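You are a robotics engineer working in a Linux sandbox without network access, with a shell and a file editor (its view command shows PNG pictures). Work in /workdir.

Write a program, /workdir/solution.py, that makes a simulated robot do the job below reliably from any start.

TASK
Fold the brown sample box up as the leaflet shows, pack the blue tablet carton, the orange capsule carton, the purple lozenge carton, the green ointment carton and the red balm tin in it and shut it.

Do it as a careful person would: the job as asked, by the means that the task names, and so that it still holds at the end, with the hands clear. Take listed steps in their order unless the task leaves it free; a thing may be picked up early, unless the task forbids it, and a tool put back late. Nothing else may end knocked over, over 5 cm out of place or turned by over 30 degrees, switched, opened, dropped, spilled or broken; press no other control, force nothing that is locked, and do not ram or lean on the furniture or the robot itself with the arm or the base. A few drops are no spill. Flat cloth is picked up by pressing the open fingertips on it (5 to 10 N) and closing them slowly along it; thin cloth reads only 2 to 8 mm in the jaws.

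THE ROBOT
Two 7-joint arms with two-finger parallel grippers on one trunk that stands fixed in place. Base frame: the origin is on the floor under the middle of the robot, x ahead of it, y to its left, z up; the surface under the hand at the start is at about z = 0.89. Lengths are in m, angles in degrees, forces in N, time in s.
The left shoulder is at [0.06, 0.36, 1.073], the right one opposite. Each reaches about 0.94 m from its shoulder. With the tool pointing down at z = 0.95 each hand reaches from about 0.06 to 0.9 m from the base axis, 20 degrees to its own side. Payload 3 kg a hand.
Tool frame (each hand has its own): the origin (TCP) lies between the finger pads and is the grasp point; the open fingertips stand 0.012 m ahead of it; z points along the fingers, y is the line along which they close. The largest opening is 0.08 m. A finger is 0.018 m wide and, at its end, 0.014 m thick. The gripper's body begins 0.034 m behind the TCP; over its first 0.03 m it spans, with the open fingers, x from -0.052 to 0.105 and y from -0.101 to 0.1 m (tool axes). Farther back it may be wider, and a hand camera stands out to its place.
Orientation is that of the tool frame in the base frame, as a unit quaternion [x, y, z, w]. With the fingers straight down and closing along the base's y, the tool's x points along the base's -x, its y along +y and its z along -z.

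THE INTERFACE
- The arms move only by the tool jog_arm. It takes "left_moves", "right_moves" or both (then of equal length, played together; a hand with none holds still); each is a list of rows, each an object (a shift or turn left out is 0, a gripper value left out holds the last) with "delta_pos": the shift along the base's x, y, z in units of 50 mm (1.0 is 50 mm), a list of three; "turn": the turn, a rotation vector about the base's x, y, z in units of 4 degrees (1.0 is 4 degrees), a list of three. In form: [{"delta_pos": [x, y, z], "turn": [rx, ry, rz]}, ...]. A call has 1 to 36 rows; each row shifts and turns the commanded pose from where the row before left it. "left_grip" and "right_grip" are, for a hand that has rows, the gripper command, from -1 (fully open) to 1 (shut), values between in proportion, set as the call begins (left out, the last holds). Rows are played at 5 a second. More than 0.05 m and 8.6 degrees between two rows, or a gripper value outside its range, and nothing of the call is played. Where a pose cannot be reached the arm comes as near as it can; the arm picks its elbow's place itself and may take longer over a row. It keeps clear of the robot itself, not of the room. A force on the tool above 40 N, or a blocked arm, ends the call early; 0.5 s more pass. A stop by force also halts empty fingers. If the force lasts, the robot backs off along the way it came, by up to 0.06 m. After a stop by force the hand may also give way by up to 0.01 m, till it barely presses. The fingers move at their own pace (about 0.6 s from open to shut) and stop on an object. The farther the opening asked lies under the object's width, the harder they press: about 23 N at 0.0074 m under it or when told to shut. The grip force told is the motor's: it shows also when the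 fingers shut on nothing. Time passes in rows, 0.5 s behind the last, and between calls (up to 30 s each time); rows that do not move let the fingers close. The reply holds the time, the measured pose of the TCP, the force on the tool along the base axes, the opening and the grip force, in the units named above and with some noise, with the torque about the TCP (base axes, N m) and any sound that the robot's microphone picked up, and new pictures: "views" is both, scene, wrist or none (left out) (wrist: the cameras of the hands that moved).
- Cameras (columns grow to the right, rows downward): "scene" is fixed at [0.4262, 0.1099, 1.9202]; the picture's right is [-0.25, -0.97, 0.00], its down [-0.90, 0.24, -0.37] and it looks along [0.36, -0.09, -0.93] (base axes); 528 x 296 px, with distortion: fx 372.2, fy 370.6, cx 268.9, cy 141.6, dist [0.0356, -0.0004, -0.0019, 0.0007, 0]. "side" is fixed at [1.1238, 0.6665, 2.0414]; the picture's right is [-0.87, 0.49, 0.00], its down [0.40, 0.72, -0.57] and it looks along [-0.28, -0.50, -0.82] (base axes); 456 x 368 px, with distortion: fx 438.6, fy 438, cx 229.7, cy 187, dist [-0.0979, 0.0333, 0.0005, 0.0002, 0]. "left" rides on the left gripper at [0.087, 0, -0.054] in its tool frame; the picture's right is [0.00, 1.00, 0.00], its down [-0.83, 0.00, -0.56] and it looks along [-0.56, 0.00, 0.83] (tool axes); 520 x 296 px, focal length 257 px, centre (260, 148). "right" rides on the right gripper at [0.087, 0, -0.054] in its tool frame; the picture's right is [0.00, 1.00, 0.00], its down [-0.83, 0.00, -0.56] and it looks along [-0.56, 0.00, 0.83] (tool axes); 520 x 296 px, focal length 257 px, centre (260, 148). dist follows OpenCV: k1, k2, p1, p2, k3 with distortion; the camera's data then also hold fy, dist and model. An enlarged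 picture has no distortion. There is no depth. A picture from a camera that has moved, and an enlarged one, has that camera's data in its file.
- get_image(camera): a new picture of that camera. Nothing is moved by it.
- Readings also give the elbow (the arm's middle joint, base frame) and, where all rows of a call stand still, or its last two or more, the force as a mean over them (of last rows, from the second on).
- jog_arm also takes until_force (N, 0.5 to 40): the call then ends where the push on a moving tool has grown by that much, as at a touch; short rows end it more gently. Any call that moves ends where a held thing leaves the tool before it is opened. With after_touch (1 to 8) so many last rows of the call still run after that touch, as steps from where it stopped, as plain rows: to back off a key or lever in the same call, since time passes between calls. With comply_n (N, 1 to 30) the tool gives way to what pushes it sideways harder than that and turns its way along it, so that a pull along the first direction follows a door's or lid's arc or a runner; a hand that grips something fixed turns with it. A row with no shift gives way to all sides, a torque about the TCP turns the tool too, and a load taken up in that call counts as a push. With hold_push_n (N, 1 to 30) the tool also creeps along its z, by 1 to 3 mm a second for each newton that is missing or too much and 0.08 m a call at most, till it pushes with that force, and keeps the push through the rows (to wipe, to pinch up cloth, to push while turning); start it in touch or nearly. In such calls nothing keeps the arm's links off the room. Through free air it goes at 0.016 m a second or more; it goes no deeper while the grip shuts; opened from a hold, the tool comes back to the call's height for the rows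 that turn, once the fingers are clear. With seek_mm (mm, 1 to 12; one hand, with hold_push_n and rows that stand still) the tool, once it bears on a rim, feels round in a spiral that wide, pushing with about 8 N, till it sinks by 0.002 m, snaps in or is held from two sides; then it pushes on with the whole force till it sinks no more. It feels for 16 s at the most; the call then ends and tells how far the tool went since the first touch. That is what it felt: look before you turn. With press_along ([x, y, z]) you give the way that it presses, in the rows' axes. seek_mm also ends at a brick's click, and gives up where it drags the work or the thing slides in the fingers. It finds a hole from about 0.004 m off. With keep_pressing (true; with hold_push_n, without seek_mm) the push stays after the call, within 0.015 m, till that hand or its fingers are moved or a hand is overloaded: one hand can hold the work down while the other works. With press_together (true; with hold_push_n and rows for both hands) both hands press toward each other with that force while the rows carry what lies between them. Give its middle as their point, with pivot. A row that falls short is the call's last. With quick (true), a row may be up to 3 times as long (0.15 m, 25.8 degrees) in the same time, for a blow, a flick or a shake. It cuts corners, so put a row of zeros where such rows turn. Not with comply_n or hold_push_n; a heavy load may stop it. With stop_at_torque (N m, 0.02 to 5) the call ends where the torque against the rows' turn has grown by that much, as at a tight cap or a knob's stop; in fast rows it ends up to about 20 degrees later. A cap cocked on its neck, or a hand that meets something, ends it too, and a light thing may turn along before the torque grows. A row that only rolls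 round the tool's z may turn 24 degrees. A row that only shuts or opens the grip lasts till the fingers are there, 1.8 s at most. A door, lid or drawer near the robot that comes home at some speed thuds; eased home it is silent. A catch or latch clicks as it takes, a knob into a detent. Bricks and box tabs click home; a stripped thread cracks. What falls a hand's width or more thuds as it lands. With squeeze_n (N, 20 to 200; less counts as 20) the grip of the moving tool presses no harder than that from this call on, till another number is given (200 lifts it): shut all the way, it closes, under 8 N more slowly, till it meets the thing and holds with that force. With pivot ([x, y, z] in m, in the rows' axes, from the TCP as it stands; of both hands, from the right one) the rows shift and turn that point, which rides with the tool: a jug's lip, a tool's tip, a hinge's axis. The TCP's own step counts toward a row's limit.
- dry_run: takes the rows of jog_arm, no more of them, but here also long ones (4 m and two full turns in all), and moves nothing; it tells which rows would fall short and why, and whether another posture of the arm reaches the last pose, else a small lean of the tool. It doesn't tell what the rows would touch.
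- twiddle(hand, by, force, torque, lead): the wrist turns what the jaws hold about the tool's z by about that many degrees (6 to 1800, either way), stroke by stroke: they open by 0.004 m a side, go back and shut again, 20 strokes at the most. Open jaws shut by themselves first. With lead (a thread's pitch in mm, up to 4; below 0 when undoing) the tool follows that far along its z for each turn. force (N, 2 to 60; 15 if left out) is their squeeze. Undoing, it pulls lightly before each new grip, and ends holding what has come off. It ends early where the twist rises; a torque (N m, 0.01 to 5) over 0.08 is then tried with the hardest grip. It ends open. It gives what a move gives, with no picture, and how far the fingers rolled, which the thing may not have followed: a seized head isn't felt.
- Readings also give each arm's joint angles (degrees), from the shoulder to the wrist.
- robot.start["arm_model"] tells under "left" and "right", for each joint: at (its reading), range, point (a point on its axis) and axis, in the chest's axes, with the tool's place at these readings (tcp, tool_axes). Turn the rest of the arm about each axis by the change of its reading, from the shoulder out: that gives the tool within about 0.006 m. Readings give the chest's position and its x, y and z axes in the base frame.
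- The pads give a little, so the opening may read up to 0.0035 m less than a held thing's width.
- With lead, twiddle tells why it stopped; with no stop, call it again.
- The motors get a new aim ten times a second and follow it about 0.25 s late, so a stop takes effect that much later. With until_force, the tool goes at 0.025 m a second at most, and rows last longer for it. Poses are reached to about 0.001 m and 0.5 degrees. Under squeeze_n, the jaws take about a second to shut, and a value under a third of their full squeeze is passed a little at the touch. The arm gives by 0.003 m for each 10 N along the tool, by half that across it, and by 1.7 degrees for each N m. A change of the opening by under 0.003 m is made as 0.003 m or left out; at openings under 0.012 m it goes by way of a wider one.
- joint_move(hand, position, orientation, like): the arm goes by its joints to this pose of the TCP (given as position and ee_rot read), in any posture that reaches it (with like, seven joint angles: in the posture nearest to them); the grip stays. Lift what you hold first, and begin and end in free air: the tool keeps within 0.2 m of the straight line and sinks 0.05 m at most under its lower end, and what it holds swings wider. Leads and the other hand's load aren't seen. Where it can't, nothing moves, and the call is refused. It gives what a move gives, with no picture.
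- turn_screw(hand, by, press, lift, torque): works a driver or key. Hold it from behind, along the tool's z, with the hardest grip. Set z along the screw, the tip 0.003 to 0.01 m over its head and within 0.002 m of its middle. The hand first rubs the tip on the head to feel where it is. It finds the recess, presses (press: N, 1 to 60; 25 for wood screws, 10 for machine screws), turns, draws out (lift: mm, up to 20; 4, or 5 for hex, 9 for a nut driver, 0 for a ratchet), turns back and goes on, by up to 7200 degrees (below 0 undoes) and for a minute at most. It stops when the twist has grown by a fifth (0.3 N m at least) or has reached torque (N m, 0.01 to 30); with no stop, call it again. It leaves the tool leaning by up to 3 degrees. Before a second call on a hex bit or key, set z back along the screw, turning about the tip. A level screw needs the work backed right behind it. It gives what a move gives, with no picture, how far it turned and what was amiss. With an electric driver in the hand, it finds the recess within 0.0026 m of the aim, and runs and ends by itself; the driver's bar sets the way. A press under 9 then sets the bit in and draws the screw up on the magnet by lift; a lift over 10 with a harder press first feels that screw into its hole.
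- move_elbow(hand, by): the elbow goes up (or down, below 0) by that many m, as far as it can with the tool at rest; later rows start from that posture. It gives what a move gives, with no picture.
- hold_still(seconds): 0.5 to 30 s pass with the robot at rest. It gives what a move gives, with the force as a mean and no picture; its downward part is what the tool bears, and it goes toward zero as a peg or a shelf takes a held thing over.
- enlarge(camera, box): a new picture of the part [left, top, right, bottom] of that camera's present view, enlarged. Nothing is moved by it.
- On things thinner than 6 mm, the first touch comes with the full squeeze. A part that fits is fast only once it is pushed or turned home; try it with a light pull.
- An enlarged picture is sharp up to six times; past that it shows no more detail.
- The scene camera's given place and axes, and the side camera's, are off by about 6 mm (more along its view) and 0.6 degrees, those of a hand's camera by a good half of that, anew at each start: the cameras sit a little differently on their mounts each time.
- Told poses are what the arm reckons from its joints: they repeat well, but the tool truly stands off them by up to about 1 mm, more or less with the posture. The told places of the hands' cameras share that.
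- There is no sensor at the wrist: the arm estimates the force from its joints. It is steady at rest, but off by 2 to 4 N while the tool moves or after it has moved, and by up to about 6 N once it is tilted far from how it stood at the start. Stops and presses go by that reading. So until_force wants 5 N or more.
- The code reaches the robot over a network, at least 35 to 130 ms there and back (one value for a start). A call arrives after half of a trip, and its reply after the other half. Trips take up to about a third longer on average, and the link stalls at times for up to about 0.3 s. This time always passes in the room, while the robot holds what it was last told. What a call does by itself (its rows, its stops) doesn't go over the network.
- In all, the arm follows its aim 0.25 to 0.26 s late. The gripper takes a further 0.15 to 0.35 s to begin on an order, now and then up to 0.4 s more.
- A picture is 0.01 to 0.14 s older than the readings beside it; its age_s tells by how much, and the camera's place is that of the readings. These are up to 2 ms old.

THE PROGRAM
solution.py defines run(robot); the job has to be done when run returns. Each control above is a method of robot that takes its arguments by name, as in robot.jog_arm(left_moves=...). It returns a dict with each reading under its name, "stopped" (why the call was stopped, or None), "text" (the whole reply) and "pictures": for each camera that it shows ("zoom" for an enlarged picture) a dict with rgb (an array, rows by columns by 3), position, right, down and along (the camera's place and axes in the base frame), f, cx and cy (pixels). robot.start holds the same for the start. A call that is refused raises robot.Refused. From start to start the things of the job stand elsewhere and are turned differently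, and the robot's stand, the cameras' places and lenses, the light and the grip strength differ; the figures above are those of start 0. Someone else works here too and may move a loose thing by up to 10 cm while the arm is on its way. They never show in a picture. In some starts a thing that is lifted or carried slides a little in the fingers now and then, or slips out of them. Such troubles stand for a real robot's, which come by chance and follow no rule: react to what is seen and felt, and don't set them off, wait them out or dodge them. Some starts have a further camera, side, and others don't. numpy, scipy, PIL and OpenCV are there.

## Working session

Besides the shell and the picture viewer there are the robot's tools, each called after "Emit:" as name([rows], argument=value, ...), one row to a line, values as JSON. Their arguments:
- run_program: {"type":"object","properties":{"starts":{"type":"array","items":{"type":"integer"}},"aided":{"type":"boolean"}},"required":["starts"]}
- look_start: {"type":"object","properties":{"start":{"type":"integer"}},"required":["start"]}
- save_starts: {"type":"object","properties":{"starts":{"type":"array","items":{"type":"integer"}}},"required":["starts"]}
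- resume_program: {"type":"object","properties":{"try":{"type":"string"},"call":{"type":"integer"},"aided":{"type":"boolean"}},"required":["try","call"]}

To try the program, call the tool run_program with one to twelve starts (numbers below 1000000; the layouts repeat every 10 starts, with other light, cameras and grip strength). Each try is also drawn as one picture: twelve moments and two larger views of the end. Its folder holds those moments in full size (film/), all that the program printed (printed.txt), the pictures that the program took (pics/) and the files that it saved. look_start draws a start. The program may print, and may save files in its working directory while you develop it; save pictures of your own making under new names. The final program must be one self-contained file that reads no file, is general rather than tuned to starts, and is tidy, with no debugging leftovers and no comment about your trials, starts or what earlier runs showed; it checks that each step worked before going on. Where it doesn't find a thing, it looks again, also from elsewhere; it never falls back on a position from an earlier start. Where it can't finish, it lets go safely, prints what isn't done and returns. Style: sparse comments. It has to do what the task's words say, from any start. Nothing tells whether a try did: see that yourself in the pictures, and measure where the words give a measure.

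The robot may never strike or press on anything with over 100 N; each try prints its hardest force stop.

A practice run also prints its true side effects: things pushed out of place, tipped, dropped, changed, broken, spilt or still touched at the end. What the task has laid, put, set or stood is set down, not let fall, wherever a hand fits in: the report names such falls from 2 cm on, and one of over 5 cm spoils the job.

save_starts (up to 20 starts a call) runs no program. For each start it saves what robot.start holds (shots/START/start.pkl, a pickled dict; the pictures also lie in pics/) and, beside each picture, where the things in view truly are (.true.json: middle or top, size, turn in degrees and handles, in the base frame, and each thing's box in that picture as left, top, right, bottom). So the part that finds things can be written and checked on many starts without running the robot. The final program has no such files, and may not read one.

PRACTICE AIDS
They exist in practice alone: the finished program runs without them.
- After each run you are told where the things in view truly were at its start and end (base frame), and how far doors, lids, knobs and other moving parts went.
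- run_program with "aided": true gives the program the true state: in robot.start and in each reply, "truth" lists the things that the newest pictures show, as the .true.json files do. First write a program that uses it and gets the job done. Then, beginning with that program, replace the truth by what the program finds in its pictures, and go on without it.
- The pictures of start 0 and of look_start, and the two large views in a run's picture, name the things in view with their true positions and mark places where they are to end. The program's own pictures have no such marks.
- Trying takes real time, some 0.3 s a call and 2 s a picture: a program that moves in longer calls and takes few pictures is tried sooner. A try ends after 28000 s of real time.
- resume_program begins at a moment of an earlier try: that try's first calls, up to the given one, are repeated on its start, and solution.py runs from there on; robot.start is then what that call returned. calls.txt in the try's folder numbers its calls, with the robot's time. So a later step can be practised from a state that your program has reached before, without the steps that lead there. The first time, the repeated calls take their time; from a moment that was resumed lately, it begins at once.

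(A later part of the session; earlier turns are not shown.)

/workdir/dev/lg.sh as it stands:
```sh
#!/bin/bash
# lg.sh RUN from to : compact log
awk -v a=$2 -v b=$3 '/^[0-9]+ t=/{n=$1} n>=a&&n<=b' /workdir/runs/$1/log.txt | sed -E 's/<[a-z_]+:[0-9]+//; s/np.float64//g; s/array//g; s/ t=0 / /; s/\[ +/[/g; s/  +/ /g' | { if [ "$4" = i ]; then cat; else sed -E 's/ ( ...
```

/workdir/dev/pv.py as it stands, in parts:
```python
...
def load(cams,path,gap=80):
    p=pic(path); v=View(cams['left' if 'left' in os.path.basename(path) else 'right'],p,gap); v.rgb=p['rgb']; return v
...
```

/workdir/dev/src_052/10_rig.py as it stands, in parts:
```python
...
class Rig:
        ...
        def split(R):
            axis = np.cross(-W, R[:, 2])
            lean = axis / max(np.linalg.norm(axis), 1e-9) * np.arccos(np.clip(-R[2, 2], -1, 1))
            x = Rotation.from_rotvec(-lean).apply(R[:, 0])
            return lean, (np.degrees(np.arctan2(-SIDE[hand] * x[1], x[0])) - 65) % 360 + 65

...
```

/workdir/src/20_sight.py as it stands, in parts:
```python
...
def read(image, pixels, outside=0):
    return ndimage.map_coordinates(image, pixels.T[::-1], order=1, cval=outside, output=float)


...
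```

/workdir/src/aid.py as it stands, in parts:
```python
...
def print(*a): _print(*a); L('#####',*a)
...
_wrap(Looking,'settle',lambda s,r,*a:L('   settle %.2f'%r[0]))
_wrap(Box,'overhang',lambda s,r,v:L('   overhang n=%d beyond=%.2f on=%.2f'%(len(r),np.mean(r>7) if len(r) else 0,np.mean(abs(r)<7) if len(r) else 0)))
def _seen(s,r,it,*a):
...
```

```bash
cd /workdir && cat > dev/lg2.sh <<'EOF'
#!/bin/bash
# lg2.sh RUN pattern nth before after [colours]
n=$(grep -n "$2" /workdir/runs/$1/log.txt | sed -n "$3p" | cut -d: -f1)
sed -n "$((n>$4?n-$4:1)),$((n+$5))p" /workdir/runs/$1/log.txt | sed -E 's/<[a-z_]+:[0-9]+//; s/np.float64//g; s/array//g; s/\[ +/[/g; s/  +/ /g; s/ (nfe|ffe|nbe|fbe|front|top|inner|ns|fs|nw|fw|flap)=-?[0-9]+//g; s/ t=0 / /; s/approached as far as the arm can: //; s/\(the readings.*//; s/; the commanded.*//' | python3 -c "
import sys,re
keep='$6'
for l in sys.stdin:
    l=re.sub(r' (blu|ora|pur|gre|red)\[[^]]*\]-?[0-9]+(T[0-9.]+)?',lambda m:m.group(0) if m.group(1) in keep else '',l.rstrip())
    if 'settle 0' in l or 'settle 1' in l or 'overhang' in l and 'beyond=0.00' in l: continue
    print(l[:190])
"
EOF
chmod +x dev/lg2.sh; dev/lg2.sh 053_start64 "not between" 1 8 75 pur; python3 - <<'EOF'
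import pickle
s=pickle.load(open('/workdir/shots/0/start.pkl','rb'))
print(s['arm_model']['left']['range'],s['arm_model']['right']['range'])
EOF
```

```text
 SIGHT green True (([0.969, 0.214]), 23, 4) ('true at', ([1.9, -1.8]), 1) [0.31, 0.97, 0.33, 0.9]
11 t=24 hover:1274 | L [232.1 260.6 81.3] F[0 2 0] o54.0 g0
12 hover:1275 PIC left BOX [-0.1 0.9] 0 pur[278 271 13]-156
 SIGHT purple True (([0.934, 0.295]), 24, 4) ('true at', ([0.9, -4.6]), 0) [0.71, 1.0, 0.71, 1.0, -0.03, 0.03, -0.03, 0.03, 0.01, 0.07, 0.01, 0.07]
13 t=26 step_over:1294 | L [230.8 265.3 82.6] F[1 1 1] o54.0 g0
14 t=28 take:1300 | L [246. 267.6 39.2] F[0 0 0] o54.0 g0
15 t=29 take:1301 | L [255. 269.8 19.7] F[-1 1 7] o54.0 g0
16 t=32 take:1302 | L [255.4 269. 19.3] F[0 0 6] o0.0 g34
##### Trying again: the purple lozenge carton is not between the fingers
17 t=34 back_off:820 | L [231.6 264.8 96.3] F[0 1 -1] o0.0 g34
18 t=37 back_off:818 | R [-174.4 -264.4 225. ] F[1 -1 -1] o79.9 g0
19 t=39 inspect:800 | L [124.8 303.6 140.5] F[1 0 0] o79.9 g0
20 inspect:800 PIC left BOX [-0.1 0.9] 0 pur[292 292 13]-162
21 t=43 inspect:800 | L [124.8 303.1 139.1] F[1 1 0] o79.9 g0
22 inspect:800 PIC left BOX [-0.1 0.9] 0 pur[292 292 13]-162
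23 t=48 inspect:800 | L [125.4 303.1 140.3] F[1 0 0] o79.9 g0
24 inspect:800 PIC left BOX [-0.1 0.9] 0 pur[292 292 13]-162
 POSED purple 0.13 [292.8 292.8 10.7] x [-0.99 -0.12 0. ] z [-0.01 0.08 1. ] TRUE (([291.9, 291.8, 13. ]), -173, 0)
25 t=53 find:788 | L [126.3 304.2 222.8] F[2 1 -2] o79.9 g0
26 find:788 PIC left BOX [-0.1 0.9] 0 pur[292 292 13]-162
 SIGHT purple True (([0.945, 0.315]), 19, 4) ('true at', ([1.3, -1.7]), -1) [0.4, 0.94, 0.59, 0.82, 0.18, 0.05, 0.35, 0.07]
27 t=60 inspect:800 | L [128.3 324.3 139.6] F[1 1 0] o79.9 g0
28 inspect:800 PIC left BOX [-0.1 0.9] 0 pur[292 292 13]-162
29 t=64 inspect:800 | L [128.2 324.3 139.9] F[2 1 -1] o79.9 g0
30 inspect:800 PIC left BOX [-0.1 0.9] 0 pur[292 292 13]-162
31 t=68 inspect:800 | L [128.1 323.7 140.9] F[2 1 0] o79.9 g0
32 inspect:800 PIC left BOX [-0.1 0.9] 0 pur[292 292 13]-162
 POSED purple 0.13 [292.5 293.1 11. ] x [-0.99 -0.12 0.01] z [0. 0.06 1. ] TRUE (([291.9, 291.8, 13. ]), -173, 0)
33 t=73 find:788 | L [129.7 324. 221.6] F[0 1 0] o79.9 g0
34 find:788 PIC left BOX [-0.1 0.9] 0 pur[292 292 13]-162
 SIGHT purple True (([0.945, 0.315]), 19, 4) ('true at', ([1.3, -1.5]), -1) [0.28, 0.93, 0.68, 0.72, 0.22, 0.65, 0.35, 0.41]
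35 t=79 inspect:800 | L [128.1 324.6 141.6] F[0 1 -1] o79.9 g0
36 inspect:800 PIC left BOX [-0.1 0.9] 0 pur[292 292 13]-162
37 t=84 inspect:800 | L [127.6 322.2 139.8] F[1 1 -1] o79.9 g0
38 inspect:800 PIC left BOX [-0.1 0.9] 0 pur[292 292 13]-162
39 t=88 inspect:800 | L [128.2 323.7 139. ] F[0 -1 0] o79.9 g0
40 inspect:800 PIC left BOX [-0.1 0.9] 0 pur[292 292 13]-162
 POSED purple 0.13 [293. 293.3 10.8] x [-0.99 -0.12 0.01] z [0. 0.06 1. ] TRUE (([291.9, 291.8, 13. ]), -173, 0)
41 t=93 find:788 | L [130.3 323.6 223.4] F[1 -1 -2] o79.9 g0
42 find:788 PIC left BOX [-0.1 0.9] 0 pur[292 292 13]-162
 SIGHT purple True (([0.945, 0.315]), 18, 4) ('true at', ([1.4, -1.5]), 0) [0.26, 0.96, 0.63, 0.68, 0.22, 0.74, 0.4, 0.42]
##### Trying again: the purple lozenge carton is not where it seems to be
43 t=95 back_off:818 | L [130.4 323.5 225.6] F[0 -1 -2] o79.9 g0
44 t=97 back_off:818 | R [-175. -264.5 226.8] F[0 -1 1] o79.9 g0
45 t=104 hover:1274 | L [237.9 286.2 81.4] F[-1 1 0] o54.0 g0
46 hover:1275 PIC left BOX [-0.1 0.9] 0 pur[292 292 13]-162
 SIGHT purple True (([0.945, 0.319]), 18, 4) ('true at', ([0.5, -5. ]), 0) [0.7, 0.97, 0.7, 0.97, 0.44, 0.78, 0.44, 0.78, 0.21, 0.04, 0.21, 0.04]
47 t=105 step_over:1294 | L [240.4 289.8 80.2] F[-1 0 0] o54.0 g0
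48 t=107 take:1300 | L [258.5 292.2 39.7] F[1 1 0] o54.0 g0
49 t=108 take:1301 | L [268.6 293.7 17.2] F[0 0 0] o54.0 g0
50 t=110 take:1302 | L [268.6 293.8 16.8] F[1 0 0] o37.4 g21
51 t=111 take:1304 | L [262.7 292.5 42.1] F[-1 0 -1] o37.4 g26
52 t=116 carry:1322 | L [167.2 545.6 38.1] F[0 1 0] o37.4 g25
53 t=116 set_down:1331 | L [167.1 545. 25.1] F[0 1 1] o37.4 g26
54 t=119 set_down:1332 | L [167.4 545.3 12.7] F[0 0 1] o37.4 g26
55 t=120 set_down:1333 | L [167.4 545.3 12.6] F[0 0 1] o43.3 g0
56 t=122 set_down:1335 | L [167.6 544.6 57.2] F[1 1 -1] o43.3 g0
57 t=124 hover:1274 | L [189.2 540.7 77.4] F[2 1 -1] o54.4 g0
58 hover:1275 PIC left BOX [-0.1 0.9] 0 pur[191 540 9]179
 SIGHT purple True (([0.802, 0.543]), -1, 0) ('true at', ([0.5, -3.6]), 0) [0.89, 0.11, 0.91, 0.62, 0.85, 0.02, 0.93, 0.31]
59 t=128 hover:1274 | L [219.6 172.8 73.1] F[0 2 1] o43.3 g0
60 hover:1275 PIC left BOX [-0.1 0.9] 0 pur[191 540 9]179
 SIGHT green True (([0.968, 0.217]), 24, 4) ('true at', ([1.1, -4.7]), 0) [0.64, 0.92, 0.76, 1.05, 0.48, 0.79, 0.57, 0.88, 0.46, 0.78, 0.62, 0.91]
61 t=130 step_over:1294 | L [220.3 175.6 73. ] F[-1 1 1] o43.3 g0
62 t=131 take:1300 | L [248.2 181.1 39.5] F[-1 0 1] o43.3 g0
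63 t=133 take:1301 | L [264.4 185.6 19.7] F[0 1 0] o43.3 g0
64 t=134 take:1302 | L [264.3 185.5 20.3] F[0 1 0] o25.9 g26
65 t=136 take:1304 | L [254.5 183.7 44.5] F[1 1 0] o25.9 g26
66 t=141 carry:1322 | L [32.3 468.7 41. ] F[2 1 1] o25.9 g26
67 t=142 set_down:1331 | L [32.5 469. 27.8] F[0 1 0] o25.9 g26
68 t=144 set_down:1332 | L [32.7 468.6 16.2] F[1 1 3] o25.9 g25
69 t=145 set_down:1333 | L [32.6 468.6 16.2] F[1 1 1] o31.8 g0
70 t=147 set_down:1335 | L [32.2 468.7 61.4] F[0 1 0] o31.8 g0
71 t=149 hover:1274 | L [39.8 466.5 98.3] F[0 2 0] o42.9 g0
 ! left hand out of reach, row 3 (row 3: joint 5, 6 at its end (1 is at the shoulder); short by 0.004 m and 4.0 degrees)
72 hover:1275 PIC left BOX [-0.1 0.9] 0 pur[191 540 9]179
 SIGHT green True (([0.693, 0.442]), 0, 0) ('true at', ([0.1, -3.3]), 0) [0.69, 0.99, 0.69, 0.99, 0.53, 0.81, 0.53, 0.81]
73 t=151 look:734 | L [38.9 467.2 106.1] F[1 1 0] o79.9 g0 | R [-175. -264.8 227. ] F[0 0 -1] o79.9 g0
 ! left hand out of reach, row 1 (row 1: joint 5, 6 at its end (1 is at the shoulder); short by 0.018 m and 1.0 degrees)
74 t=152 look:734 | L [37.8 466.6 105. ] F[1 1 2] o79.9 g0 | R [-175. -264.8 227. ] F[0 0 -1] o79.9 g0
 ! left hand out of reach, row 1 (row 1: joint 5, 6 at its end (1 is at the shoulder); short by 0.004 m and 6.0 degrees)
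75 look:734 PIC left BOX [-0.1 0.9] 0 pur[191 540 9]179
76 look:734 PIC right BOX [-0.1 0.9] 0 pur[191 540 9]179
[[-164.0, 164.0], [-99.0, 99.0], [-164.0, 164.0], [6.0, 174.0], [-164.0, 164.0], [-33.0, 179.0], [-209.0, 119.0]] [[-164.0, 164.0], [-99.0, 99.0], [-164.0, 164.0], [6.0, 174.0], [-164.0, 164.0], [-33.0, 179.0], [-209.0, 119.0]]
```

```bash
cd /workdir && echo J; dev/lg2.sh 053_start66 "green ointment carton is not between" 1 10 3 gre;  echo J2; dev/lg2.sh 053_start65 "green ointment carton is not between" 1 12 1 gre; echo D; dev/lg2.sh 053_start62 "purple lozenge carton is not between" 1 10 1 purora; echo K; dev/lg2.sh 053_start65 "row 5 (right hand): the held" 1 30 22 red | grep -v "look:\|LOOK"
```

```text
J
587 inspect:800 PIC left back=39 lid=8 BOX [0.3 1.2] -0 gre[55 -30 36]-171T31
588 t=1318 inspect:800 | L [84.2 -2.4 150.1] F[0 0 2] o80.0 g0
589 inspect:800 PIC left back=39 lid=8 BOX [0.3 1.2] -0 gre[55 -30 36]-171T31
590 t=1322 inspect:800 | L [84.7 -2.5 150.5] F[1 0 2] o80.0 g0
591 inspect:800 PIC left back=39 lid=8 BOX [0.3 1.2] -0 gre[55 -30 36]-171T31
 POSED green 0.30 [53.7 -30.6 36.4] x [-0.84 -0.13 -0.53] z [-0.53 -0.02 0.85] TRUE (([55.2, -29.9, 36. ]), -171, 31)
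 LAID green [0.674 0.008] 7 level 3.0 pitch 32 [95. 27. 20.] upset True
592 t=1333 step_over:1294 | L [53.9 -28.9 106.7] F[2 1 0] o42.9 g0
593 t=1335 take:1300 | L [53.9 -31.3 61.6] F[0 0 2] o42.9 g0
594 t=1336 take:1301 | L [54.1 -31.5 50.2] F[1 1 4] o42.8 g0
##### Trying again: the green ointment carton is not between the fingers
595 t=1338 back_off:818 | L [54. -31.5 51.4] F[1 0 2] o52.8 g0
596 t=1340 back_off:820 | L [54. -31. 137.2] F[1 0 0] o52.8 g0
597 t=1342 back_off:818 | R [-1.4 -188. 225.6] F[4 -1 2] o80.0 g0
J2
748 inspect:800 PIC left back=32 BOX [0.4 1.1] 0 gre[45 -27 13]174
749 t=1731 inspect:800 | L [56.4 -34.7 139.1] F[1 -2 -1] o80.0 g0
750 inspect:800 PIC left back=32 BOX [0.4 1.1] 0 gre[45 -27 13]174
 POSED green 0.36 [45.4 -35.2 12.1] x [0.99 -0.17 0. ] z [-0.04 -0.21 0.98] TRUE (([44.7, -26.8, 13. ]), 170, 0)
 LAID green [0.676 0.007] -6 level 3.0 pitch 0 [95. 27. 20.] upset False
751 t=1742 hover:1274 | L [46.3 -34.6 120.2] F[0 -1 0] o42.9 g0
752 t=1743 hover:1274 | L [47.1 -34.7 84.7] F[1 0 0] o42.9 g0
753 hover:1275 PIC left back=32 BOX [0.4 1.1] 0 gre[45 -27 13]174
 SIGHT green True (([0.675, 0.018]), -6, 3) ('true at', ([0. , -2.7]), 0) [0.78, 0.47, 0.95, 0.66, 0.78, 0.47, 0.95, 0.65]
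754 t=1744 step_over:1294 | L [44.8 -23.6 81.7] F[1 0 -1] o42.9 g0
755 t=1746 take:1300 | L [45.1 -24.7 37.3] F[1 0 -1] o42.9 g0
756 t=1748 take:1301 | L [45.8 -23.8 18.5] F[1 0 -1] o42.9 g0
##### Trying again: the green ointment carton is not between the fingers
757 t=1749 back_off:818 | L [45.3 -23.8 20.7] F[1 -1 -1] o52.8 g0
D
508 t=1168 inspect:800 | L [81.3 -57.2 153.6] F[0 0 1] o79.9 g0
509 inspect:800 PIC left back=40 BOX [-0.9 0.1] -0 ora[-18 28 12]90T180 pur[35 -23 22]2T143
510 t=1173 inspect:800 | L [81.8 -55.4 152.9] F[-1 0 1] o79.9 g0
511 inspect:800 PIC left back=40 BOX [-0.9 0.1] -0 ora[-18 28 12]90T180 pur[35 -23 22]2T143
 POSED purple 0.56 [35.4 -22.9 14.9] x [-1. -0.05 -0.03] z [0.02 0.32 -0.95] TRUE (([35.1, -23. , 22. ]), 2, 143)
 LAID purple [0.655 0.017] 3 level 3.0 pitch 0 [66. 38. 18.] upset True
512 t=1184 step_over:1294 | L [34.9 -24.2 115.1] F[-1 0 1] o54.0 g0
513 t=1184 step_over:1294 | L [34.9 -24.4 82.3] F[-1 0 2] o54.0 g0
514 t=1186 take:1300 | L [35.7 -23.2 36.5] F[0 0 2] o54.0 g0
515 t=1188 take:1301 | L [35.7 -22.2 20.8] F[0 0 1] o54.0 g0
##### Trying again: the purple lozenge carton is not between the fingers
516 t=1189 back_off:818 | L [35.7 -22.1 23.4] F[0 0 1] o64.1 g0
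K
858 t=1992 inspect:800 | R [54.3 -91.3 157.8] F[-2 0 -3] o80.0 g0
859 t=1994 inspect:800 | R [65. -73. 137.6] F[-3 0 -3] o80.0 g0
860 inspect:800 PIC right BOX [0.6 1.2] 0 red[49 -150 9]-97
861 t=1998 inspect:800 | R [65. -71.1 140.3] F[-3 2 -4] o80.0 g0
862 inspect:800 PIC right BOX [0.6 1.2] 0 red[49 -150 9]-97
863 t=2003 inspect:800 | R [65.3 -71.2 140.1] F[-1 0 -2] o80.0 g0
864 inspect:800 PIC right BOX [0.6 1.2] 0 red[49 -150 9]-97
 POSED red 0.00 [7.2 -184.5 104.7] x [-0.55 -0.64 -0.54] z [-0.23 -0.51 0.83] TRUE (([49.3, -149.6, 9. ]), -96, 0)
865 t=2007 find:788 | R [-73.3 -74.6 222.5] F[-1 0 -5] o80.0 g0
866 find:788 PIC right lid=5 BOX [0.6 1.2] 0 red[49 -150 9]-97
 SIGHT red True (([0.675, -0.13 ]), -90, 2) ('true at', ([-1.7, 4.2]), -7) [1.03, 0.4, 0.37, 0.83]
867 t=2014 inspect:800 | R [44.3 -151.7 139.2] F[-1 -2 -2] o80.0 g0
868 inspect:800 PIC right lid=5 BOX [0.6 1.2] 0 red[49 -150 9]-97
869 t=2018 inspect:800 | R [45.5 -152. 140.3] F[-2 0 -3] o80.0 g0
870 inspect:800 PIC right lid=5 BOX [0.6 1.2] 0 red[49 -150 9]-97
871 t=2022 inspect:800 | R [45.7 -151.6 140.2] F[-1 0 -1] o80.0 g0
872 inspect:800 PIC right lid=5 BOX [0.6 1.2] 0 red[49 -150 9]-97
 POSED red 0.33 [48.7 -151.6 9.8] x [-0.8 0.59 0. ] z [0.01 0.01 -1. ] TRUE (([49.3, -149.6, 9. ]), -96, 0)
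 LAID red [0.678 -0.13 ] -123 level 0.3 pitch -0 [47. 47. 19.] upset True
873 t=2029 step_over:1294 | R [49.4 -151.8 79.2] F[-1 -1 -1] o62.9 g0
874 t=2030 take:1300 | R [47.9 -152.1 33.2] F[-3 1 -1] o62.9 g0
875 t=2032 take:1301 | R [48. -151.6 7.7] F[-2 1 -1] o62.9 g0
876 t=2033 take:1302 | R [48.1 -151.7 7.6] F[-2 1 -1] o45.8 g21
877 t=2034 take:1304 | R [47.9 -151.8 32.8] F[-1 1 -3] o45.8 g21
878 t=2036 carry:1322 | R [48.4 -136.3 66.3] F[-1 0 -1] o31.0 g0
 ! stopped in row 5 (right hand): the held thing left the tool
##### Trying again: stopped in row 5 (right hand): the held thing left the tool
879 t=2037 back_off:818 | L [0.2 312.4 225.8] F[-1 0 -3] o80.0 g0
880 t=2040 back_off:820 | R [48.3 -136.8 151.5] F[-1 1 -2] o0.0 g17
884 t=2050 straighten:160 | L [-0. 311.4 223.7] F[0 2 -4] o80.0 g0 | R [0.2 -187.9 223.1] F[-2 1 -2] o79.8 g0
885 t=2058 inspect:800 | R [37.5 -145.6 161.8] F[-2 -1 -4] o79.8 g0
886 t=2060 inspect:800 | R [45.9 -136.9 141.5] F[-2 0 -1] o79.8 g0
887 inspect:800 PIC right lid=5 BOX [0.4 1.2] 0 red[48 -144 9]-77
888 t=2064 inspect:800 | R [47.3 -136.6 139.4] F[-1 0 -2] o79.8 g0
889 inspect:800 PIC right lid=5 BOX [0.4 1.2] 0 red[48 -144 9]-77
890 t=2068 inspect:800 | R [49.3 -136.9 140. ] F[-1 2 -3] o79.8 g0
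891 inspect:800 PIC right lid=5 BOX [0.4 1.2] 0 red[48 -144 9]-77
 POSED red 0.61 [47.5 -146.2 9.6] x [0.5 -0.86 0. ] z [-0. 0. 1.] TRUE (([47.9, -143.7, 9. ]), -76, 0)
 LAID red [0.677 -0.125] -88 level 0.1 pitch 0 [47. 47. 19.] upset False
892 t=2076 hover:1274 | R [47.6 -146.5 79.1] F[-1 2 -3] o62.9 g0
893 hover:1275 PIC right BOX [0.4 1.2] 0 red[48 -144 9]-77
 SIGHT red True (([0.678, -0.126]), -90, (0.0891636783548364)) ('true at', ([-3.7, 0. ]), 13) [1.58, 1.39, 1.39]
894 t=2077 step_over:1294 | R [47.9 -147.4 77. ] F[-1 3 -2] o62.9 g0
```

```bash
cd /workdir && dev/lg.sh 053_start65 840 857 i | grep -v "look:\|LOOK\|settle" | sed -E 's/ (blu|ora|pur|gre)\[[^]]*\]-?[0-9]+(T[0-9.]+)?//g' | cut -c1-150; echo ...; dev/lg.sh 053_start65 894 935 i 400 | grep -v "look:\|LOOK\|settle\|inspect" | sed -E 's/ (blu|ora|pur|gre)\[[^]]*\]-?[0-9]+(T[0-9.]+)?//g' | cut -c1-150; grep -h -B1 "held thing left" runs/05[23]*/log.txt | grep "^[0-9]" | cut -c1-120
```

```text
840 t=1950 inspect:800 | R [58.8 -128.2 140. ] F[-2 0 -4] o79.8 g0
841 inspect:800 PIC right fs=89 nfe=90 ffe=90 front=89 top=86 inner=93 lid=5 flap=55 fw=92 BOX [0.4 1. ] 0 red[45 -168 9]99T180
842 t=1954 inspect:800 | R [60.8 -128.1 139.8] F[-3 0 -2] o79.8 g0
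843 inspect:800 PIC right fs=89 nfe=90 ffe=90 front=89 top=86 inner=93 lid=5 flap=55 fw=92 BOX [0.4 1. ] 0 red[45 -168 9]99T180
 POSED red 0.58 [45.1 -169.9 9.7] x [-0.38 0.92 -0. ] z [-0. -0. -1.] TRUE (([45.5, -167.9, 9. ]), 100, 180)
 LAID red [0.675 -0.148] -101 level 0.2 pitch 0 [47. 47. 19.] upset True
844 t=1961 step_over:1294 | R [45.2 -170. 78.5] F[-3 0 -2] o62.9 g0
845 t=1962 take:1300 | R [45.3 -169.8 34.2] F[-1 1 -1] o62.9 g0
846 t=1964 take:1301 | R [45.3 -169.7 8.2] F[-2 1 -2] o62.9 g0
847 t=1966 take:1302 | R [45.3 -169.7 8.3] F[-2 1 -2] o45.8 g20
848 t=1967 take:1304 | R [45.2 -170.1 33.3] F[-1 0 -3] o45.8 g21
849 t=1969 carry:1322 | R [49.1 -124.8 66.6] F[-2 1 -3] o45.8 g21
850 t=1970 carry:1322 | R [49.1 -93.2 66.7] F[-2 1 -3] o45.8 g21
##### FORCED drop red balm tin [49. -93. 0.]
851 t=1971 _c:1562 | R [49. -93.3 66.8] F[-2 0 -2] o62.9 g0
##### Trying again: forced
852 t=1972 back_off:818 | L [0.6 311.6 225.9] F[1 1 -4] o80.0 g0
853 t=1974 back_off:818 | R [48.9 -93.4 68.6] F[-2 1 -3] o72.8 g0
854 t=1976 back_off:820 | R [49.6 -93.5 153.4] F[-2 0 -3] o72.8 g0
...
894 t=2077 step_over:1294 | R [47.9 -147.4 77. ] F[-1 3 -2] o62.9 g0
895 t=2079 take:1300 | R [48.4 -147.2 33.2] F[-2 1 -3] o62.9 g0
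896 t=2080 take:1301 | R [48.3 -147.2 8.6] F[-2 1 -3] o62.9 g0
897 t=2082 take:1302 | R [48.3 -147.2 8.3] F[-2 1 -3] o45.5 g22
898 t=2084 take:1304 | R [48.1 -147.4 33.2] F[-2 0 -4] o45.5 g21
899 t=2085 carry:1322 | R [48.8 -124.9 67.4] F[-3 0 -1] o34.8 g1
 ! stopped in row 4 (right hand): the held thing left the tool; the commanded pose is now the measured one
##### Trying again: stopped in row 4 (right hand): the held thing left the tool; the commanded pose is now the measured one
900 t=2086 back_off:818 | L [0.1 311.9 225.7] F[0 1 -4] o80.0 g0
901 t=2089 back_off:820 | R [48.5 -125.5 152.8] F[-1 2 -3] o0.0 g15
 POSED red 0.33 [24.5 -136.2 9.9] x [0.5 0.86 -0.01] z [-0.02 0. -1. ] TRUE (([25.7, -134.5, 9. ]), -84, 0)
 LAID red [0.655 -0.114] -13 level 0.4 pitch -0 [47. 47. 19.] upset True
912 t=2125 step_over:1294 | R [26. -138.1 79.5] F[-2 0 -1] o62.9 g0
913 t=2126 take:1300 | R [24.5 -135.4 33.7] F[-1 0 -1] o62.9 g0
914 t=2128 take:1301 | R [24.1 -135.7 7.8] F[-2 3 -1] o62.9 g0
915 t=2130 take:1302 | R [24. -135.6 7.9] F[-2 3 -1] o45.8 g21
916 t=2131 take:1304 | R [24.2 -136.1 33.1] F[-2 0 -4] o45.8 g21
917 t=2135 carry:1322 | R [48. -123.7 66.8] F[-3 -1 -3] o45.8 g21
918 t=2136 carry:1322 | R [48.6 -66.5 67. ] F[-1 0 -3] o19.7 g0
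 ! stopped in row 5 (right hand): the held thing left the tool; the commanded pose is now the measured one
##### Trying again: stopped in row 5 (right hand): the held thing left the tool; the commanded pose is now the measured one
919 t=2138 back_off:818 | L [0.1 311.5 225.7] F[0 1 -4] o80.0 g0
920 t=2140 back_off:820 | R [48.7 -66.2 152.4] F[-3 -2 -4] o0.0 g16
 POSED red 0.33 [51.1 -109.6 9.6] x [-0.07 -1. 0. ] z [0. 0. 1.] TRUE (([52. , -107.9, 9. ]), 121, 0)
 LAID red [0.682 -0.088] -106 level 0.1 pitch 0 [47. 47. 19.] upset False
931 t=2174 hover:1274 | R [50.5 -109.1 79.1] F[-1 1 -4] o62.6 g0
932 hover:1275 PIC right ns=89 fs=89 nfe=90 ffe=90 fbe=85 front=89 top=86 inner=93 flap=55 BOX [0.4 0.9] 0 red[52 -108 9]120
 SIGHT red True (([0.682, -0.089]), -90, (0.08353397948927288)) ('true at', ([-2.6, 1. ]), 30) [1.7, 1.53]
933 t=2176 hover:1274 | R [51. -110.4 79. ] F[-3 -1 -1] o62.6 g0
934 hover:1275 PIC right ns=89 fs=89 nfe=90 ffe=90 fbe=85 front=89 top=86 inner=93 flap=55 BOX [0.4 0.9] 0 red[52 -108 9]120
 SIGHT red True (([0.682, -0.088]), -90, (0.08353397948927288)) ('true at', ([-2.1, 1. ]), 30) [1.73, 1.56]
935 t=2177 step_over:1294 | R [50.8 -110.8 77.3] F[-2 -1 -2] o62.6 g0
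17 t=34 carry:1127<bring_near:1148 | L [211.8 340.5  39.1] F[ 0 -1  1] o27.2 g0
631 t=857 carry:1127<put_in:1173 | L [131.7 400.5  64.3] F[-1  1  0] o0.0 g19
593 t=794 carry:1127<put_in:1173 | R [ 42.9 -79.1  67.4] F[ 0 -2  0] o14.1 g0
635 t=893 carry:1127<put_in:1173 | L [114.6  -7.4  64.5] F[0 1 2] o3.0 g0
691 t=958 carry:1127<put_in:1173 | R [  85.7 -162.8   68.2] F[ 0  0 -2] o35.9 g0
671 t=878 carry:1127<put_in:1173 | L [109.4 449.5  64.5] F[ 1 -3 -1] o12.5 g0
509 t=1110 take:1304<bring_near:1346 | L [224.9 571.   37.5] F[1 0 3] o0.0 g15
18 t=33 carry:1322<_c:1565 | L [258.7 301.   38.8] F[ 1  0 -1] o19.5 g0
574 t=1244 carry:1322<_c:1560 | L [177.6 370.1  66.8] F[ 0 -1 -1] o25.4 g0
772 t=1714 set_down:1335<bring_near:1348 | L [ 39.  397.   90.5] F[-1 -2 -1] o27.7 g2
798 t=1758 take:1304<put_in:1375 | R [ 238.2 -359.7   38.5] F[-1  1 -1] o41.0 g0
18 t=35 carry:1322<_c:1565 | L [231.9 356.1  39.3] F[-1 -1  1] o19.8 g0
775 t=1838 carry:1322<_c:1565 | R [ 50.8 -88.9  55.3] F[-1 -2 -1] o28.1 g0
878 t=2036 carry:1322<_c:1565 | R [  48.4 -136.3   66.3] F[-1  0 -1] o31.0 g0
899 t=2085 carry:1322<_c:1565 | R [  48.8 -124.9   67.4] F[-3  0 -1] o34.8 g1
918 t=2136 carry:1322<_c:1565 | R [ 48.6 -66.5  67. ] F[-1  0 -3] o19.7 g0
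```

```bash
cd /workdir && dev/lg2.sh 053_start61 "box is not where it was" 1 22 75 gre | grep -v "look:\|inspect:800 |" | cut -c1-170
```

```text
663 t=1452 hover:1274 | L [53. 401.2 78.1] F[-1 -2 1] o42.9 g0
664 hover:1275 PIC left lid=8 BOX [1.3 -1.2] 0 gre[54 400 10]-180
 SIGHT green True (([0.673, 0.442]), 0, 0) ('true at', ([-0.1, -0.8]), 0) [0.64, 0.98, 0.71, 0.99, 0.66, 0.96, 0.73, 1.01]
665 t=1454 step_over:1294 | L [54.4 400.5 78.1] F[0 -1 0] o42.9 g0
666 t=1455 take:1300 | L [53.8 401. 34. ] F[-1 0 0] o42.9 g0
667 t=1457 take:1301 | L [53.5 401. 8.4] F[1 0 0] o42.9 g0
668 t=1459 take:1302 | L [53.6 401. 8.5] F[1 0 0] o26.1 g21
669 t=1460 take:1304 | L [53.2 401. 33.6] F[1 -1 -1] o26.1 g21
670 t=1463 carry:1322 | L [174.9 300. 67.3] F[-1 -1 0] o26.1 g21
671 t=1467 carry:1322 | L [174.9 69.9 67.5] F[0 0 -1] o26.1 g21
672 t=1469 carry:1322 | L [148.4 -27.5 67.4] F[0 -2 -1] o26.1 g21
673 t=1472 carry:1322 | L [22.9 -28. 68. ] F[0 -1 -1] o26.1 g21
674 confirm:762 PIC left back=38 BOX [1.3 -1.2] 0 gre[22 -28 70]-180
 overhang n=64 beyond=0.41 on=0.59
675 t=1474 carry:1322 | L [148.6 -27.4 67.7] F[0 -1 0] o26.1 g21
676 t=1477 carry:1322 | L [174.7 70.1 66.7] F[0 -3 0] o26.1 g22
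677 t=1480 carry:1322 | L [175.1 300.2 67.7] F[0 -2 -2] o26.1 g21
678 t=1483 carry:1322 | L [70.4 398.9 68. ] F[1 -2 0] o26.1 g21
679 t=1485 set_down:1331 | L [70.7 399.1 20.3] F[1 -1 0] o26.1 g21
680 t=1487 set_down:1332 | L [71.1 399.2 8.7] F[0 -2 1] o26.1 g22
681 t=1488 set_down:1333 | L [70.6 399. 8.7] F[0 -1 0] o32.0 g0
682 t=1490 set_down:1335 | L [70.2 399.1 53.6] F[0 -1 -1] o32.0 g0
##### Trying again: the box is not where it was
683 t=1491 back_off:818 | L [70.4 399.1 55.6] F[0 -1 -1] o42.1 g0
684 t=1494 back_off:820 | L [70.3 398.8 140.8] F[-1 -3 0] o42.1 g0
685 t=1495 back_off:818 | R [-0.8 -187.9 225.9] F[0 1 -2] o79.6 g0
LOOK [0.6193 0.0406] -0.4 true at (([0.7, -0.6]), (0.4)) back=38 lid=8
692 inspect:800 PIC left lid=8 BOX [0.7 -0.6] 0 gre[67 400 10]-180
694 inspect:800 PIC left lid=8 BOX [0.7 -0.6] 0 gre[67 400 10]-180
696 inspect:800 PIC left lid=8 BOX [0.7 -0.6] 0 gre[67 400 10]-180
 POSED green 0.40 [66.8 400.9 10.9] x [-1. -0.01 0.01] z [0.01 -0.01 1. ] TRUE (([67.2, 399.8, 10. ]), -180, 0)
 LAID green [0.689 0.441] 0 level 0.9 pitch -0 [95. 27. 20.] upset False
697 t=1537 hover:1274 | L [67.6 399.2 113.9] F[0 -1 1] o42.9 g0
698 t=1537 hover:1274 | L [68.1 399.9 80.4] F[-1 -2 0] o42.9 g0
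699 hover:1275 PIC left lid=8 BOX [0.7 -0.6] 0 gre[67 400 10]-180
 SIGHT green True (([0.691, 0.441]), 1, (0.9213342066276695)) ('true at', ([-1.7, -0.8]), -1) [0.06, 0.97, 0.71, 0.96, 0.64, 0.94, 0.73, 1.0]
700 t=1539 step_over:1294 | L [69.2 400.2 79. ] F[-1 -1 0] o42.9 g0
701 t=1540 take:1300 | L [68.1 401.2 35.3] F[1 -2 1] o42.9 g0
702 t=1542 take:1301 | L [68. 401.2 10.3] F[0 -2 1] o42.9 g0
703 t=1544 take:1302 | L [68.1 401.3 10.4] F[0 -2 1] o26.1 g21
704 t=1545 take:1304 | L [68.7 400.8 34.6] F[-1 -1 -2] o26.1 g21
705 t=1548 carry:1322 | L [175. 300.4 67.9] F[1 -1 1] o26.1 g21
706 t=1552 carry:1322 | L [174.7 70.7 68.2] F[2 -1 -1] o26.1 g21
707 t=1554 carry:1322 | L [148.2 -27.3 68.2] F[1 -2 -1] o26.1 g21
708 t=1556 carry:1322 | L [22.4 -27.8 68.1] F[1 -2 0] o26.1 g21
709 confirm:762 PIC left back=38 BOX [0.7 -0.6] 0 gre[22 -27 67]180
 overhang n=64 beyond=0.41 on=0.59
710 t=1559 carry:1322 | L [148.5 -27.5 67.5] F[0 -3 0] o26.1 g21
711 t=1561 carry:1322 | L [174.4 70.6 68. ] F[0 -3 0] o26.1 g21
712 t=1565 carry:1322 | L [174.6 300.1 68.4] F[0 -3 0] o26.1 g21
713 t=1568 carry:1322 | L [67.3 400.2 68.4] F[1 -1 -1] o26.1 g21
714 t=1569 set_down:1331 | L [67.2 399.8 20.9] F[0 -1 1] o26.1 g21
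715 t=1572 set_down:1332 | L [68. 400.2 10.4] F[1 -2 1] o26.1 g21
716 t=1573 set_down:1333 | L [67.9 400.2 10.4] F[1 -2 0] o32.0 g0
717 t=1574 set_down:1335 | L [67.9 400.5 55.4] F[1 -1 -1] o32.0 g0
##### Trying again: the box is not where it was
718 t=1576 back_off:818 | L [67.8 400.5 57.2] F[1 -1 0] o42.1 g0
719 t=1578 back_off:820 | L [67.6 399.6 142.9] F[0 -1 -2] o42.1 g0
720 t=1580 back_off:818 | R [-0.2 -187.3 225.4] F[1 1 -3] o79.6 g0
LOOK [0.6191 0.0407] -0.4 true at (([0.9, -0.7]), (0.4)) back=41 lid=5
727 inspect:800 PIC left lid=8 BOX [0.9 -0.7] 0 gre[67 401 10]-180
729 inspect:800 PIC left lid=8 BOX [0.9 -0.7] 0 gre[67 401 10]-180
731 inspect:800 PIC left lid=8 BOX [0.9 -0.7] 0 gre[67 401 10]-180
 POSED green 0.40 [66.1 400.5 10.9] x [-1. -0.02 -0.01] z [-0.01 0.02 1. ] TRUE (([66.7, 400.8, 10. ]), -180, 0)
 LAID green [0.688 0.441] 0 level 0.9 pitch 0 [95. 27. 20.] upset False
732 t=1622 hover:1274 | L [64.4 399.5 113.2] F[0 -1 0] o42.9 g0
733 t=1622 hover:1274 | L [64.1 399.8 79.5] F[0 -2 0] o42.9 g0
734 hover:1275 PIC left lid=8 BOX [0.9 -0.7] 0 gre[67 401 10]-180
 SIGHT green True (([0.69 , 0.441]), 0, (0.9183052790969768)) ('true at', ([-1.1, -0.4]), 0) [0.65, 0.95, 0.76, 1.02, 0.65, 0.92, 0.77, 1.05]
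735 t=1624 step_over:1294 | L [67.8 401.1 80.1] F[-1 -1 0] o42.9 g0
736 t=1625 take:1300 | L [67.9 401.1 34.4] F[-1 -2 1] o42.9 g0
737 t=1627 take:1301 | L [67.6 401.8 9.2] F[0 -2 1] o42.9 g0
738 t=1629 take:1302 | L [67.7 401.5 9.2] F[0 -2 1] o26.1 g21
739 t=1630 take:1304 | L [67.8 401.4 34. ] F[1 -3 -1] o26.1 g21
740 t=1633 carry:1322 | L [174.4 299.4 67.3] F[-1 -1 0] o26.1 g21
741 t=1637 carry:1322 | L [175.3 70. 67.7] F[0 0 -1] o26.1 g22
742 t=1639 carry:1322 | L [148.4 -28.2 66.9] F[-1 -1 1] o26.1 g21
743 t=1641 carry:1322 | L [58.7 -28. 67.2] F[2 -1 0] o26.1 g21
##### FORCED drop green ointment carton [58. -28. 0.]
744 t=1642 _c:1562 | L [58.7 -28.2 67.2] F[2 -1 0] o42.9 g0
```

```bash
cd /workdir && for s in 62 65 67 69; do echo == $s; python3 - $s <<'EOF'
import sys,re
L=open(f'/workdir/runs/053_start{sys.argv[1]}/log.txt').read().split('\n')
last=None;li=0
for i,l in enumerate(L):
    m=re.search(r'PIC.* back=(\d+)',l)
    if m:
        b=int(m.group(1))
        if last and last>25 and b<last-1:
            print('back',last,'->',b)
            for x in L[li+1:i]:
                if '| L' in x and 'look' not in x: print('   ',re.sub(r'<\w+:\d+','',x)[:110])
        last=b;li=i
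EOF
done 2>&1 | head -120
```

```text
== 62
back 40 -> 37
    512 t=1184 step_over:1294 | L [ 34.9 -24.2 115.1] F[-1  0  1] o54.0 g0
    513 t=1184 step_over:1294 | L [ 34.9 -24.4  82.3] F[-1  0  2] o54.0 g0
    514 t=1186 take:1300 | L [ 35.7 -23.2  36.5] F[0 0 2] o54.0 g0
    515 t=1188 take:1301 | L [ 35.7 -22.2  20.8] F[0 0 1] o54.0 g0
    516 t=1189 back_off:818 | L [ 35.7 -22.1  23.4] F[0 0 1] o64.1 g0
    517 t=1192 back_off:820 | L [ 35.7 -22.7 108.5] F[-1  0  1] o64.1 g0
    523 t=1212 inspect:800 | L [ 25.9  49.2 209.4] F[0 0 2] o79.9 g0
    524 t=1215 inspect:800 | L [ 33.9 -12.9 145.4] F[0 0 1] o79.9 g0
back 36 -> 32
    659 t=1571 step_over:1294 | L [ 50.  -25.7 137.5] F[ 0 -1  1] o42.8 g0
    660 t=1572 step_over:1294 | L [ 49.5 -26.  106.5] F[-1  0  2] o42.8 g0
    661 t=1574 take:1300 | L [ 49.1 -26.9  58.5] F[-1  0  2] o42.8 g0
    662 t=1575 take:1301 | L [ 48.7 -26.8  33.8] F[-1  0  2] o42.8 g0
    663 t=1577 take:1302 | L [ 48.7 -26.8  33.9] F[-1  0  2] o25.9 g25
    664 t=1578 take:1304 | L [ 49.  -26.3  59.3] F[ 0  0 -1] o25.9 g25
    665 t=1580 carry:1322 | L [107.7 -26.6  91.1] F[-1 -2  1] o25.9 g25
    666 t=1582 carry:1322 | L [134.   71.3  91. ] F[ 0 -1  1] o25.9 g24
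    667 t=1586 carry:1322 | L [134.2 301.1  91.5] F[ 0 -2  0] o25.9 g25
    668 t=1589 carry:1322 | L [ 30.  400.3  91.2] F[ 0 -2  1] o25.9 g25
    669 t=1590 set_down:1331 | L [ 30.3 400.3  43.4] F[-1  0  2] o25.9 g25
    670 t=1594 set_down:1332 | L [ 30.9 400.2  21.6] F[-1 -1  1] o25.9 g25
    671 t=1595 set_down:1333 | L [ 30.5 400.4  22. ] F[-1 -1  1] o32.0 g0
    672 t=1597 set_down:1335 | L [ 30.  400.1  67.1] F[0 0 0] o32.0 g0
    673 t=1599 inspect:800 | L [ 70.3 400.  140.5] F[ 0 -1  1] o79.9 g0
    675 t=1604 inspect:800 | L [ 70.5 399.4 139.3] F[-1 -1  1] o79.9 g0
    677 t=1608 inspect:800 | L [ 70.8 399.6 140.9] F[ 0 -1  2] o79.9 g0
    679 t=1620 hover:1274 | L [ 33.4 399.3 110.2] F[-1 -1  2] o42.8 g0
    680 t=1621 hover:1274 | L [ 33.4 399.1  78.5] F[1 1 1] o42.8 g0
    682 t=1623 step_over:1294 | L [ 34.2 401.5  80.4] F[0 0 1] o42.8 g0
    683 t=1624 take:1300 | L [ 34.6 401.9  34.2] F[-1  1  3] o42.8 g0
    684 t=1626 take:1301 | L [ 34.4 402.2   9.3] F[0 0 2] o42.8 g0
    685 t=1627 take:1302 | L [ 34.4 402.2   9.4] F[0 0 2] o25.9 g23
    686 t=1628 take:1304 | L [ 34.4 402.3  33.9] F[0 0 0] o25.9 g23
    687 t=1632 carry:1322 | L [175.  299.5  66.7] F[-1  0  1] o25.9 g23
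    688 t=1636 carry:1322 | L [174.4  69.8  66.7] F[0 0 1] o25.9 g23
    689 t=1638 carry:1322 | L [147.  -27.2  66.9] F[0 1 1] o25.9 g22
    690 t=1641 carry:1322 | L [ 22.1 -27.8  67. ] F[0 0 2] o25.9 g23
== 65
back 40 -> 38
    620 t=1424 step_over:1294 | L [ 26.1 -18.5  81.5] F[ 1 -1 -2] o53.9 g0
    621 t=1425 take:1300 | L [ 26.1 -18.9  37.1] F[ 1  1 -1] o53.9 g0
    622 t=1426 take:1301 | L [ 26.6 -18.   13.9] F[1 2 2] o53.6 g0
    623 t=1428 take:1302 | L [ 26.2 -18.3  11.7] F[ 0  1 -2] o37.4 g20
    624 t=1429 take:1304 | L [ 25.6 -18.2  36.3] F[ 0 -1 -2] o37.4 g21
    625 t=1431 carry:1322 | L [46.1 -9.8 68. ] F[-1  0 -3] o37.4 g22
back 38 -> 32
    670 t=1542 step_over:1294 | L [ 59.1 -27.7 141.3] F[ 0 -2 -2] o42.9 g0
    671 t=1543 step_over:1294 | L [ 58.9 -27.4 107.7] F[ 1  0 -3] o42.9 g0
    672 t=1544 take:1300 | L [ 59.2 -26.4  62.5] F[ 1  1 -1] o42.9 g0
    673 t=1546 take:1301 | L [ 59.1 -25.7  37.6] F[ 0  0 -2] o42.9 g0
    674 t=1547 take:1302 | L [ 59.2 -26.5  37.8] F[ 0  1 -3] o26.1 g21
    675 t=1548 take:1304 | L [ 59.  -26.1  62.2] F[ 0  1 -1] o26.1 g21
    676 t=1551 carry:1322 | L [103.2 -26.8  94.6] F[ 0  1 -1] o26.1 g21
    677 t=1553 carry:1322 | L [130.2  71.7  95.1] F[ 2  0 -2] o26.1 g21
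    678 t=1556 carry:1322 | L [130.  301.4  94.6] F[ 1 -1 -2] o26.1 g20
    679 t=1560 carry:1322 | L [  7.7 413.8  94.7] F[ 0  0 -2] o26.1 g21
    680 t=1561 set_down:1331 | L [  7.9 413.7  47.2] F[0 0 0] o26.1 g21
    681 t=1564 set_down:1332 | L [  8.2 414.1  28.2] F[ 2 -1  0] o26.1 g21
    682 t=1566 set_down:1333 | L [  8.2 413.9  28.3] F[ 2 -1  0] o32.2 g0
    683 t=1567 set_down:1335 | L [  7.5 413.4  73.6] F[ 1  1 -2] o32.2 g0
    684 t=1569 inspect:800 | L [ 53.1 413.  146.8] F[ 0 -1  0] o80.0 g0
    686 t=1574 inspect:800 | L [ 53.2 412.9 146.2] F[ 1  0 -1] o80.0 g0
    688 t=1579 inspect:800 | L [ 53.2 412.5 145. ] F[ 1 -1  0] o80.0 g0
    690 t=1590 hover:1274 | L [ 16.4 414.9 112.8] F[1 0 0] o42.9 g0
    691 t=1591 hover:1274 | L [ 16.1 414.2  81.6] F[ 0  0 -2] o42.9 g0
    693 t=1593 step_over:1294 | L [ 17.1 417.7  80.6] F[ 0  0 -2] o42.9 g0
    694 t=1594 take:1300 | L [ 17.  417.6  36.2] F[ 1 -1 -1] o42.9 g0
    695 t=1596 take:1301 | L [ 17.5 417.3  10.6] F[ 0  0 -2] o42.9 g0
    696 t=1597 take:1302 | L [ 17.5 417.4  10.7] F[ 0  0 -1] o26.1 g21
    697 t=1599 take:1304 | L [ 17.1 417.1  35.5] F[ 1  0 -2] o26.1 g21
    698 t=1602 carry:1322 | L [174.8 300.1  67.7] F[ 0  1 -1] o26.1 g21
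    699 t=1606 carry:1322 | L [174.8  70.   67.8] F[ 2  0 -2] o26.1 g21
    700 t=1608 carry:1322 | L [148.2 -27.3  68. ] F[ 1  0 -2] o26.1 g21
    701 t=1611 carry:1322 | L [ 23.  -27.9  68.2] F[ 1 -1 -3] o26.1 g21
back 35 -> 31
    985 t=2286 back_off:818 | L [ -2.4 312.1 225.5] F[ 0  3 -2] o80.0 g0
== 67
back 39 -> 32
    641 t=1484 step_over:1294 | L [ 65.1 -27.7 143.3] F[3 0 0] o43.1 g0
    642 t=1485 step_over:1294 | L [ 64.5 -28.1 108.2] F[ 2 -1  0] o43.1 g0
    643 t=1486 take:1300 | L [ 65.4 -28.4  62.8] F[2 0 1] o43.1 g0
    644 t=1488 take:1301 | L [ 65.1 -27.7  37.4] F[2 0 0] o43.1 g0
    645 t=1491 take:1302 | L [ 65.2 -27.7  37.5] F[2 0 0] o26.3 g20
    646 t=1492 take:1304 | L [ 65.3 -28.2  61.8] F[1 0 0] o26.3 g20
    647 t=1494 carry:1322 | L [113.3 -27.7  94.6] F[2 0 0] o26.3 g20
    648 t=1496 carry:1322 | L [140.7  70.8  95. ] F[2 0 0] o26.3 g21
    649 t=1500 carry:1322 | L [141.5 300.6  94.4] F[ 1 -1  2] o26.3 g20
    650 t=1502 carry:1322 | L [ 47.3 400.6  94.7] F[ 2  1 -1] o26.3 g20
    651 t=1504 set_down:1331 | L [ 46.9 400.5  47.5] F[1 0 0] o26.3 g20
    652 t=1507 set_down:1332 | L [ 47.2 400.   26.9] F[ 2 -1  1] o26.3 g20
    653 t=1508 set_down:1333 | L [ 47.1 400.   26.8] F[ 2 -1  1] o32.2 g0
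    654 t=1510 set_down:1335 | L [ 46.9 400.1  72. ] F[ 2 -1  1] o32.2 g0
    655 t=1512 inspect:800 | L [ 80.  399.8 149.8] F[2 0 2] o80.1 g0
    657 t=1517 inspect:800 | L [ 80.7 400.5 149.3] F[ 3 -1  0] o80.1 g0
    659 t=1521 inspect:800 | L [ 80.5 400.1 149.7] F[0 0 2] o80.1 g0
    661 t=1532 hover:1274 | L [ 49.4 400.6 113.2] F[2 0 1] o43.1 g0
    662 t=1533 hover:1274 | L [ 49.6 400.2  79.3] F[ 3 -2  0] o43.1 g0
    664 t=1535 step_over:1294 | L [ 53.  398.8  79.5] F[ 2  0 -1] o43.1 g0
    665 t=1536 take:1300 | L [ 53.6 399.5  33.4] F[ 3  1 -1] o43.1 g0
    666 t=1538 take:1301 | L [ 54.1 399.6   9. ] F[ 1 -1  2] o43.1 g0
    667 t=1540 take:1302 | L [ 54.1 399.6   8.9] F[ 1 -1  2] o25.8 g23
    668 t=1541 take:1304 | L [ 53.8 399.4  34.1] F[ 0 -1  1] o25.8 g24
    669 t=1544 carry:1322 | L [174.9 300.8  66.8] F[1 0 0] o25.8 g23
    670 t=1548 carry:1322 | L [174.9  71.   67. ] F[2 0 0] o25.8 g23
    671 t=1550 carry:1322 | L [147.6 -27.4  67. ] F[ 1 -1  0] o25.8 g23
    672 t=1552 carry:1322 | L [ 22.3 -27.4  67.3] F[ 1 -2  0] o25.8 g24
== 69
back 39 -> 30
    508 t=1168 hover:1274 | L [151.  466.3 214. ] F[ 0  0 -1] o53.8 g0
    509 t=1171 hover:1274 | L [181.  497.4  77.3] F[0 0 0] o53.8 g0
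    511 t=1173 step_over:1294 | L [181.2 498.8  77. ] F[0 0 0] o53.8 g0
    512 t=1174 take:1300 | L [181.2 498.6  32.8] F[ 0  1 -1] o53.8 g0
    513 t=1176 take:1301 | L [181.9 498.9   7.5] F[-1  1  0] o53.8 g0
    514 t=1179 take:1302 | L [181.8 498.7   7.5] F[0 2 0] o0.0 g35
    515 t=1182 back_off:820 | L [181.4 499.4  92.6] F[-1  1 -1] o0.0 g35
    521 t=1202 inspect:800 | L [130.4 464.1 214.8] F[ 1  0 -2] o80.0 g0
    522 t=1205 inspect:800 | L [159.5 499.2 151.2] F[ 0  1 -1] o80.0 g0
    524 t=1210 inspect:800 | L [161.  499.4 151.8] F[-1  0  0] o80.0 g0
```

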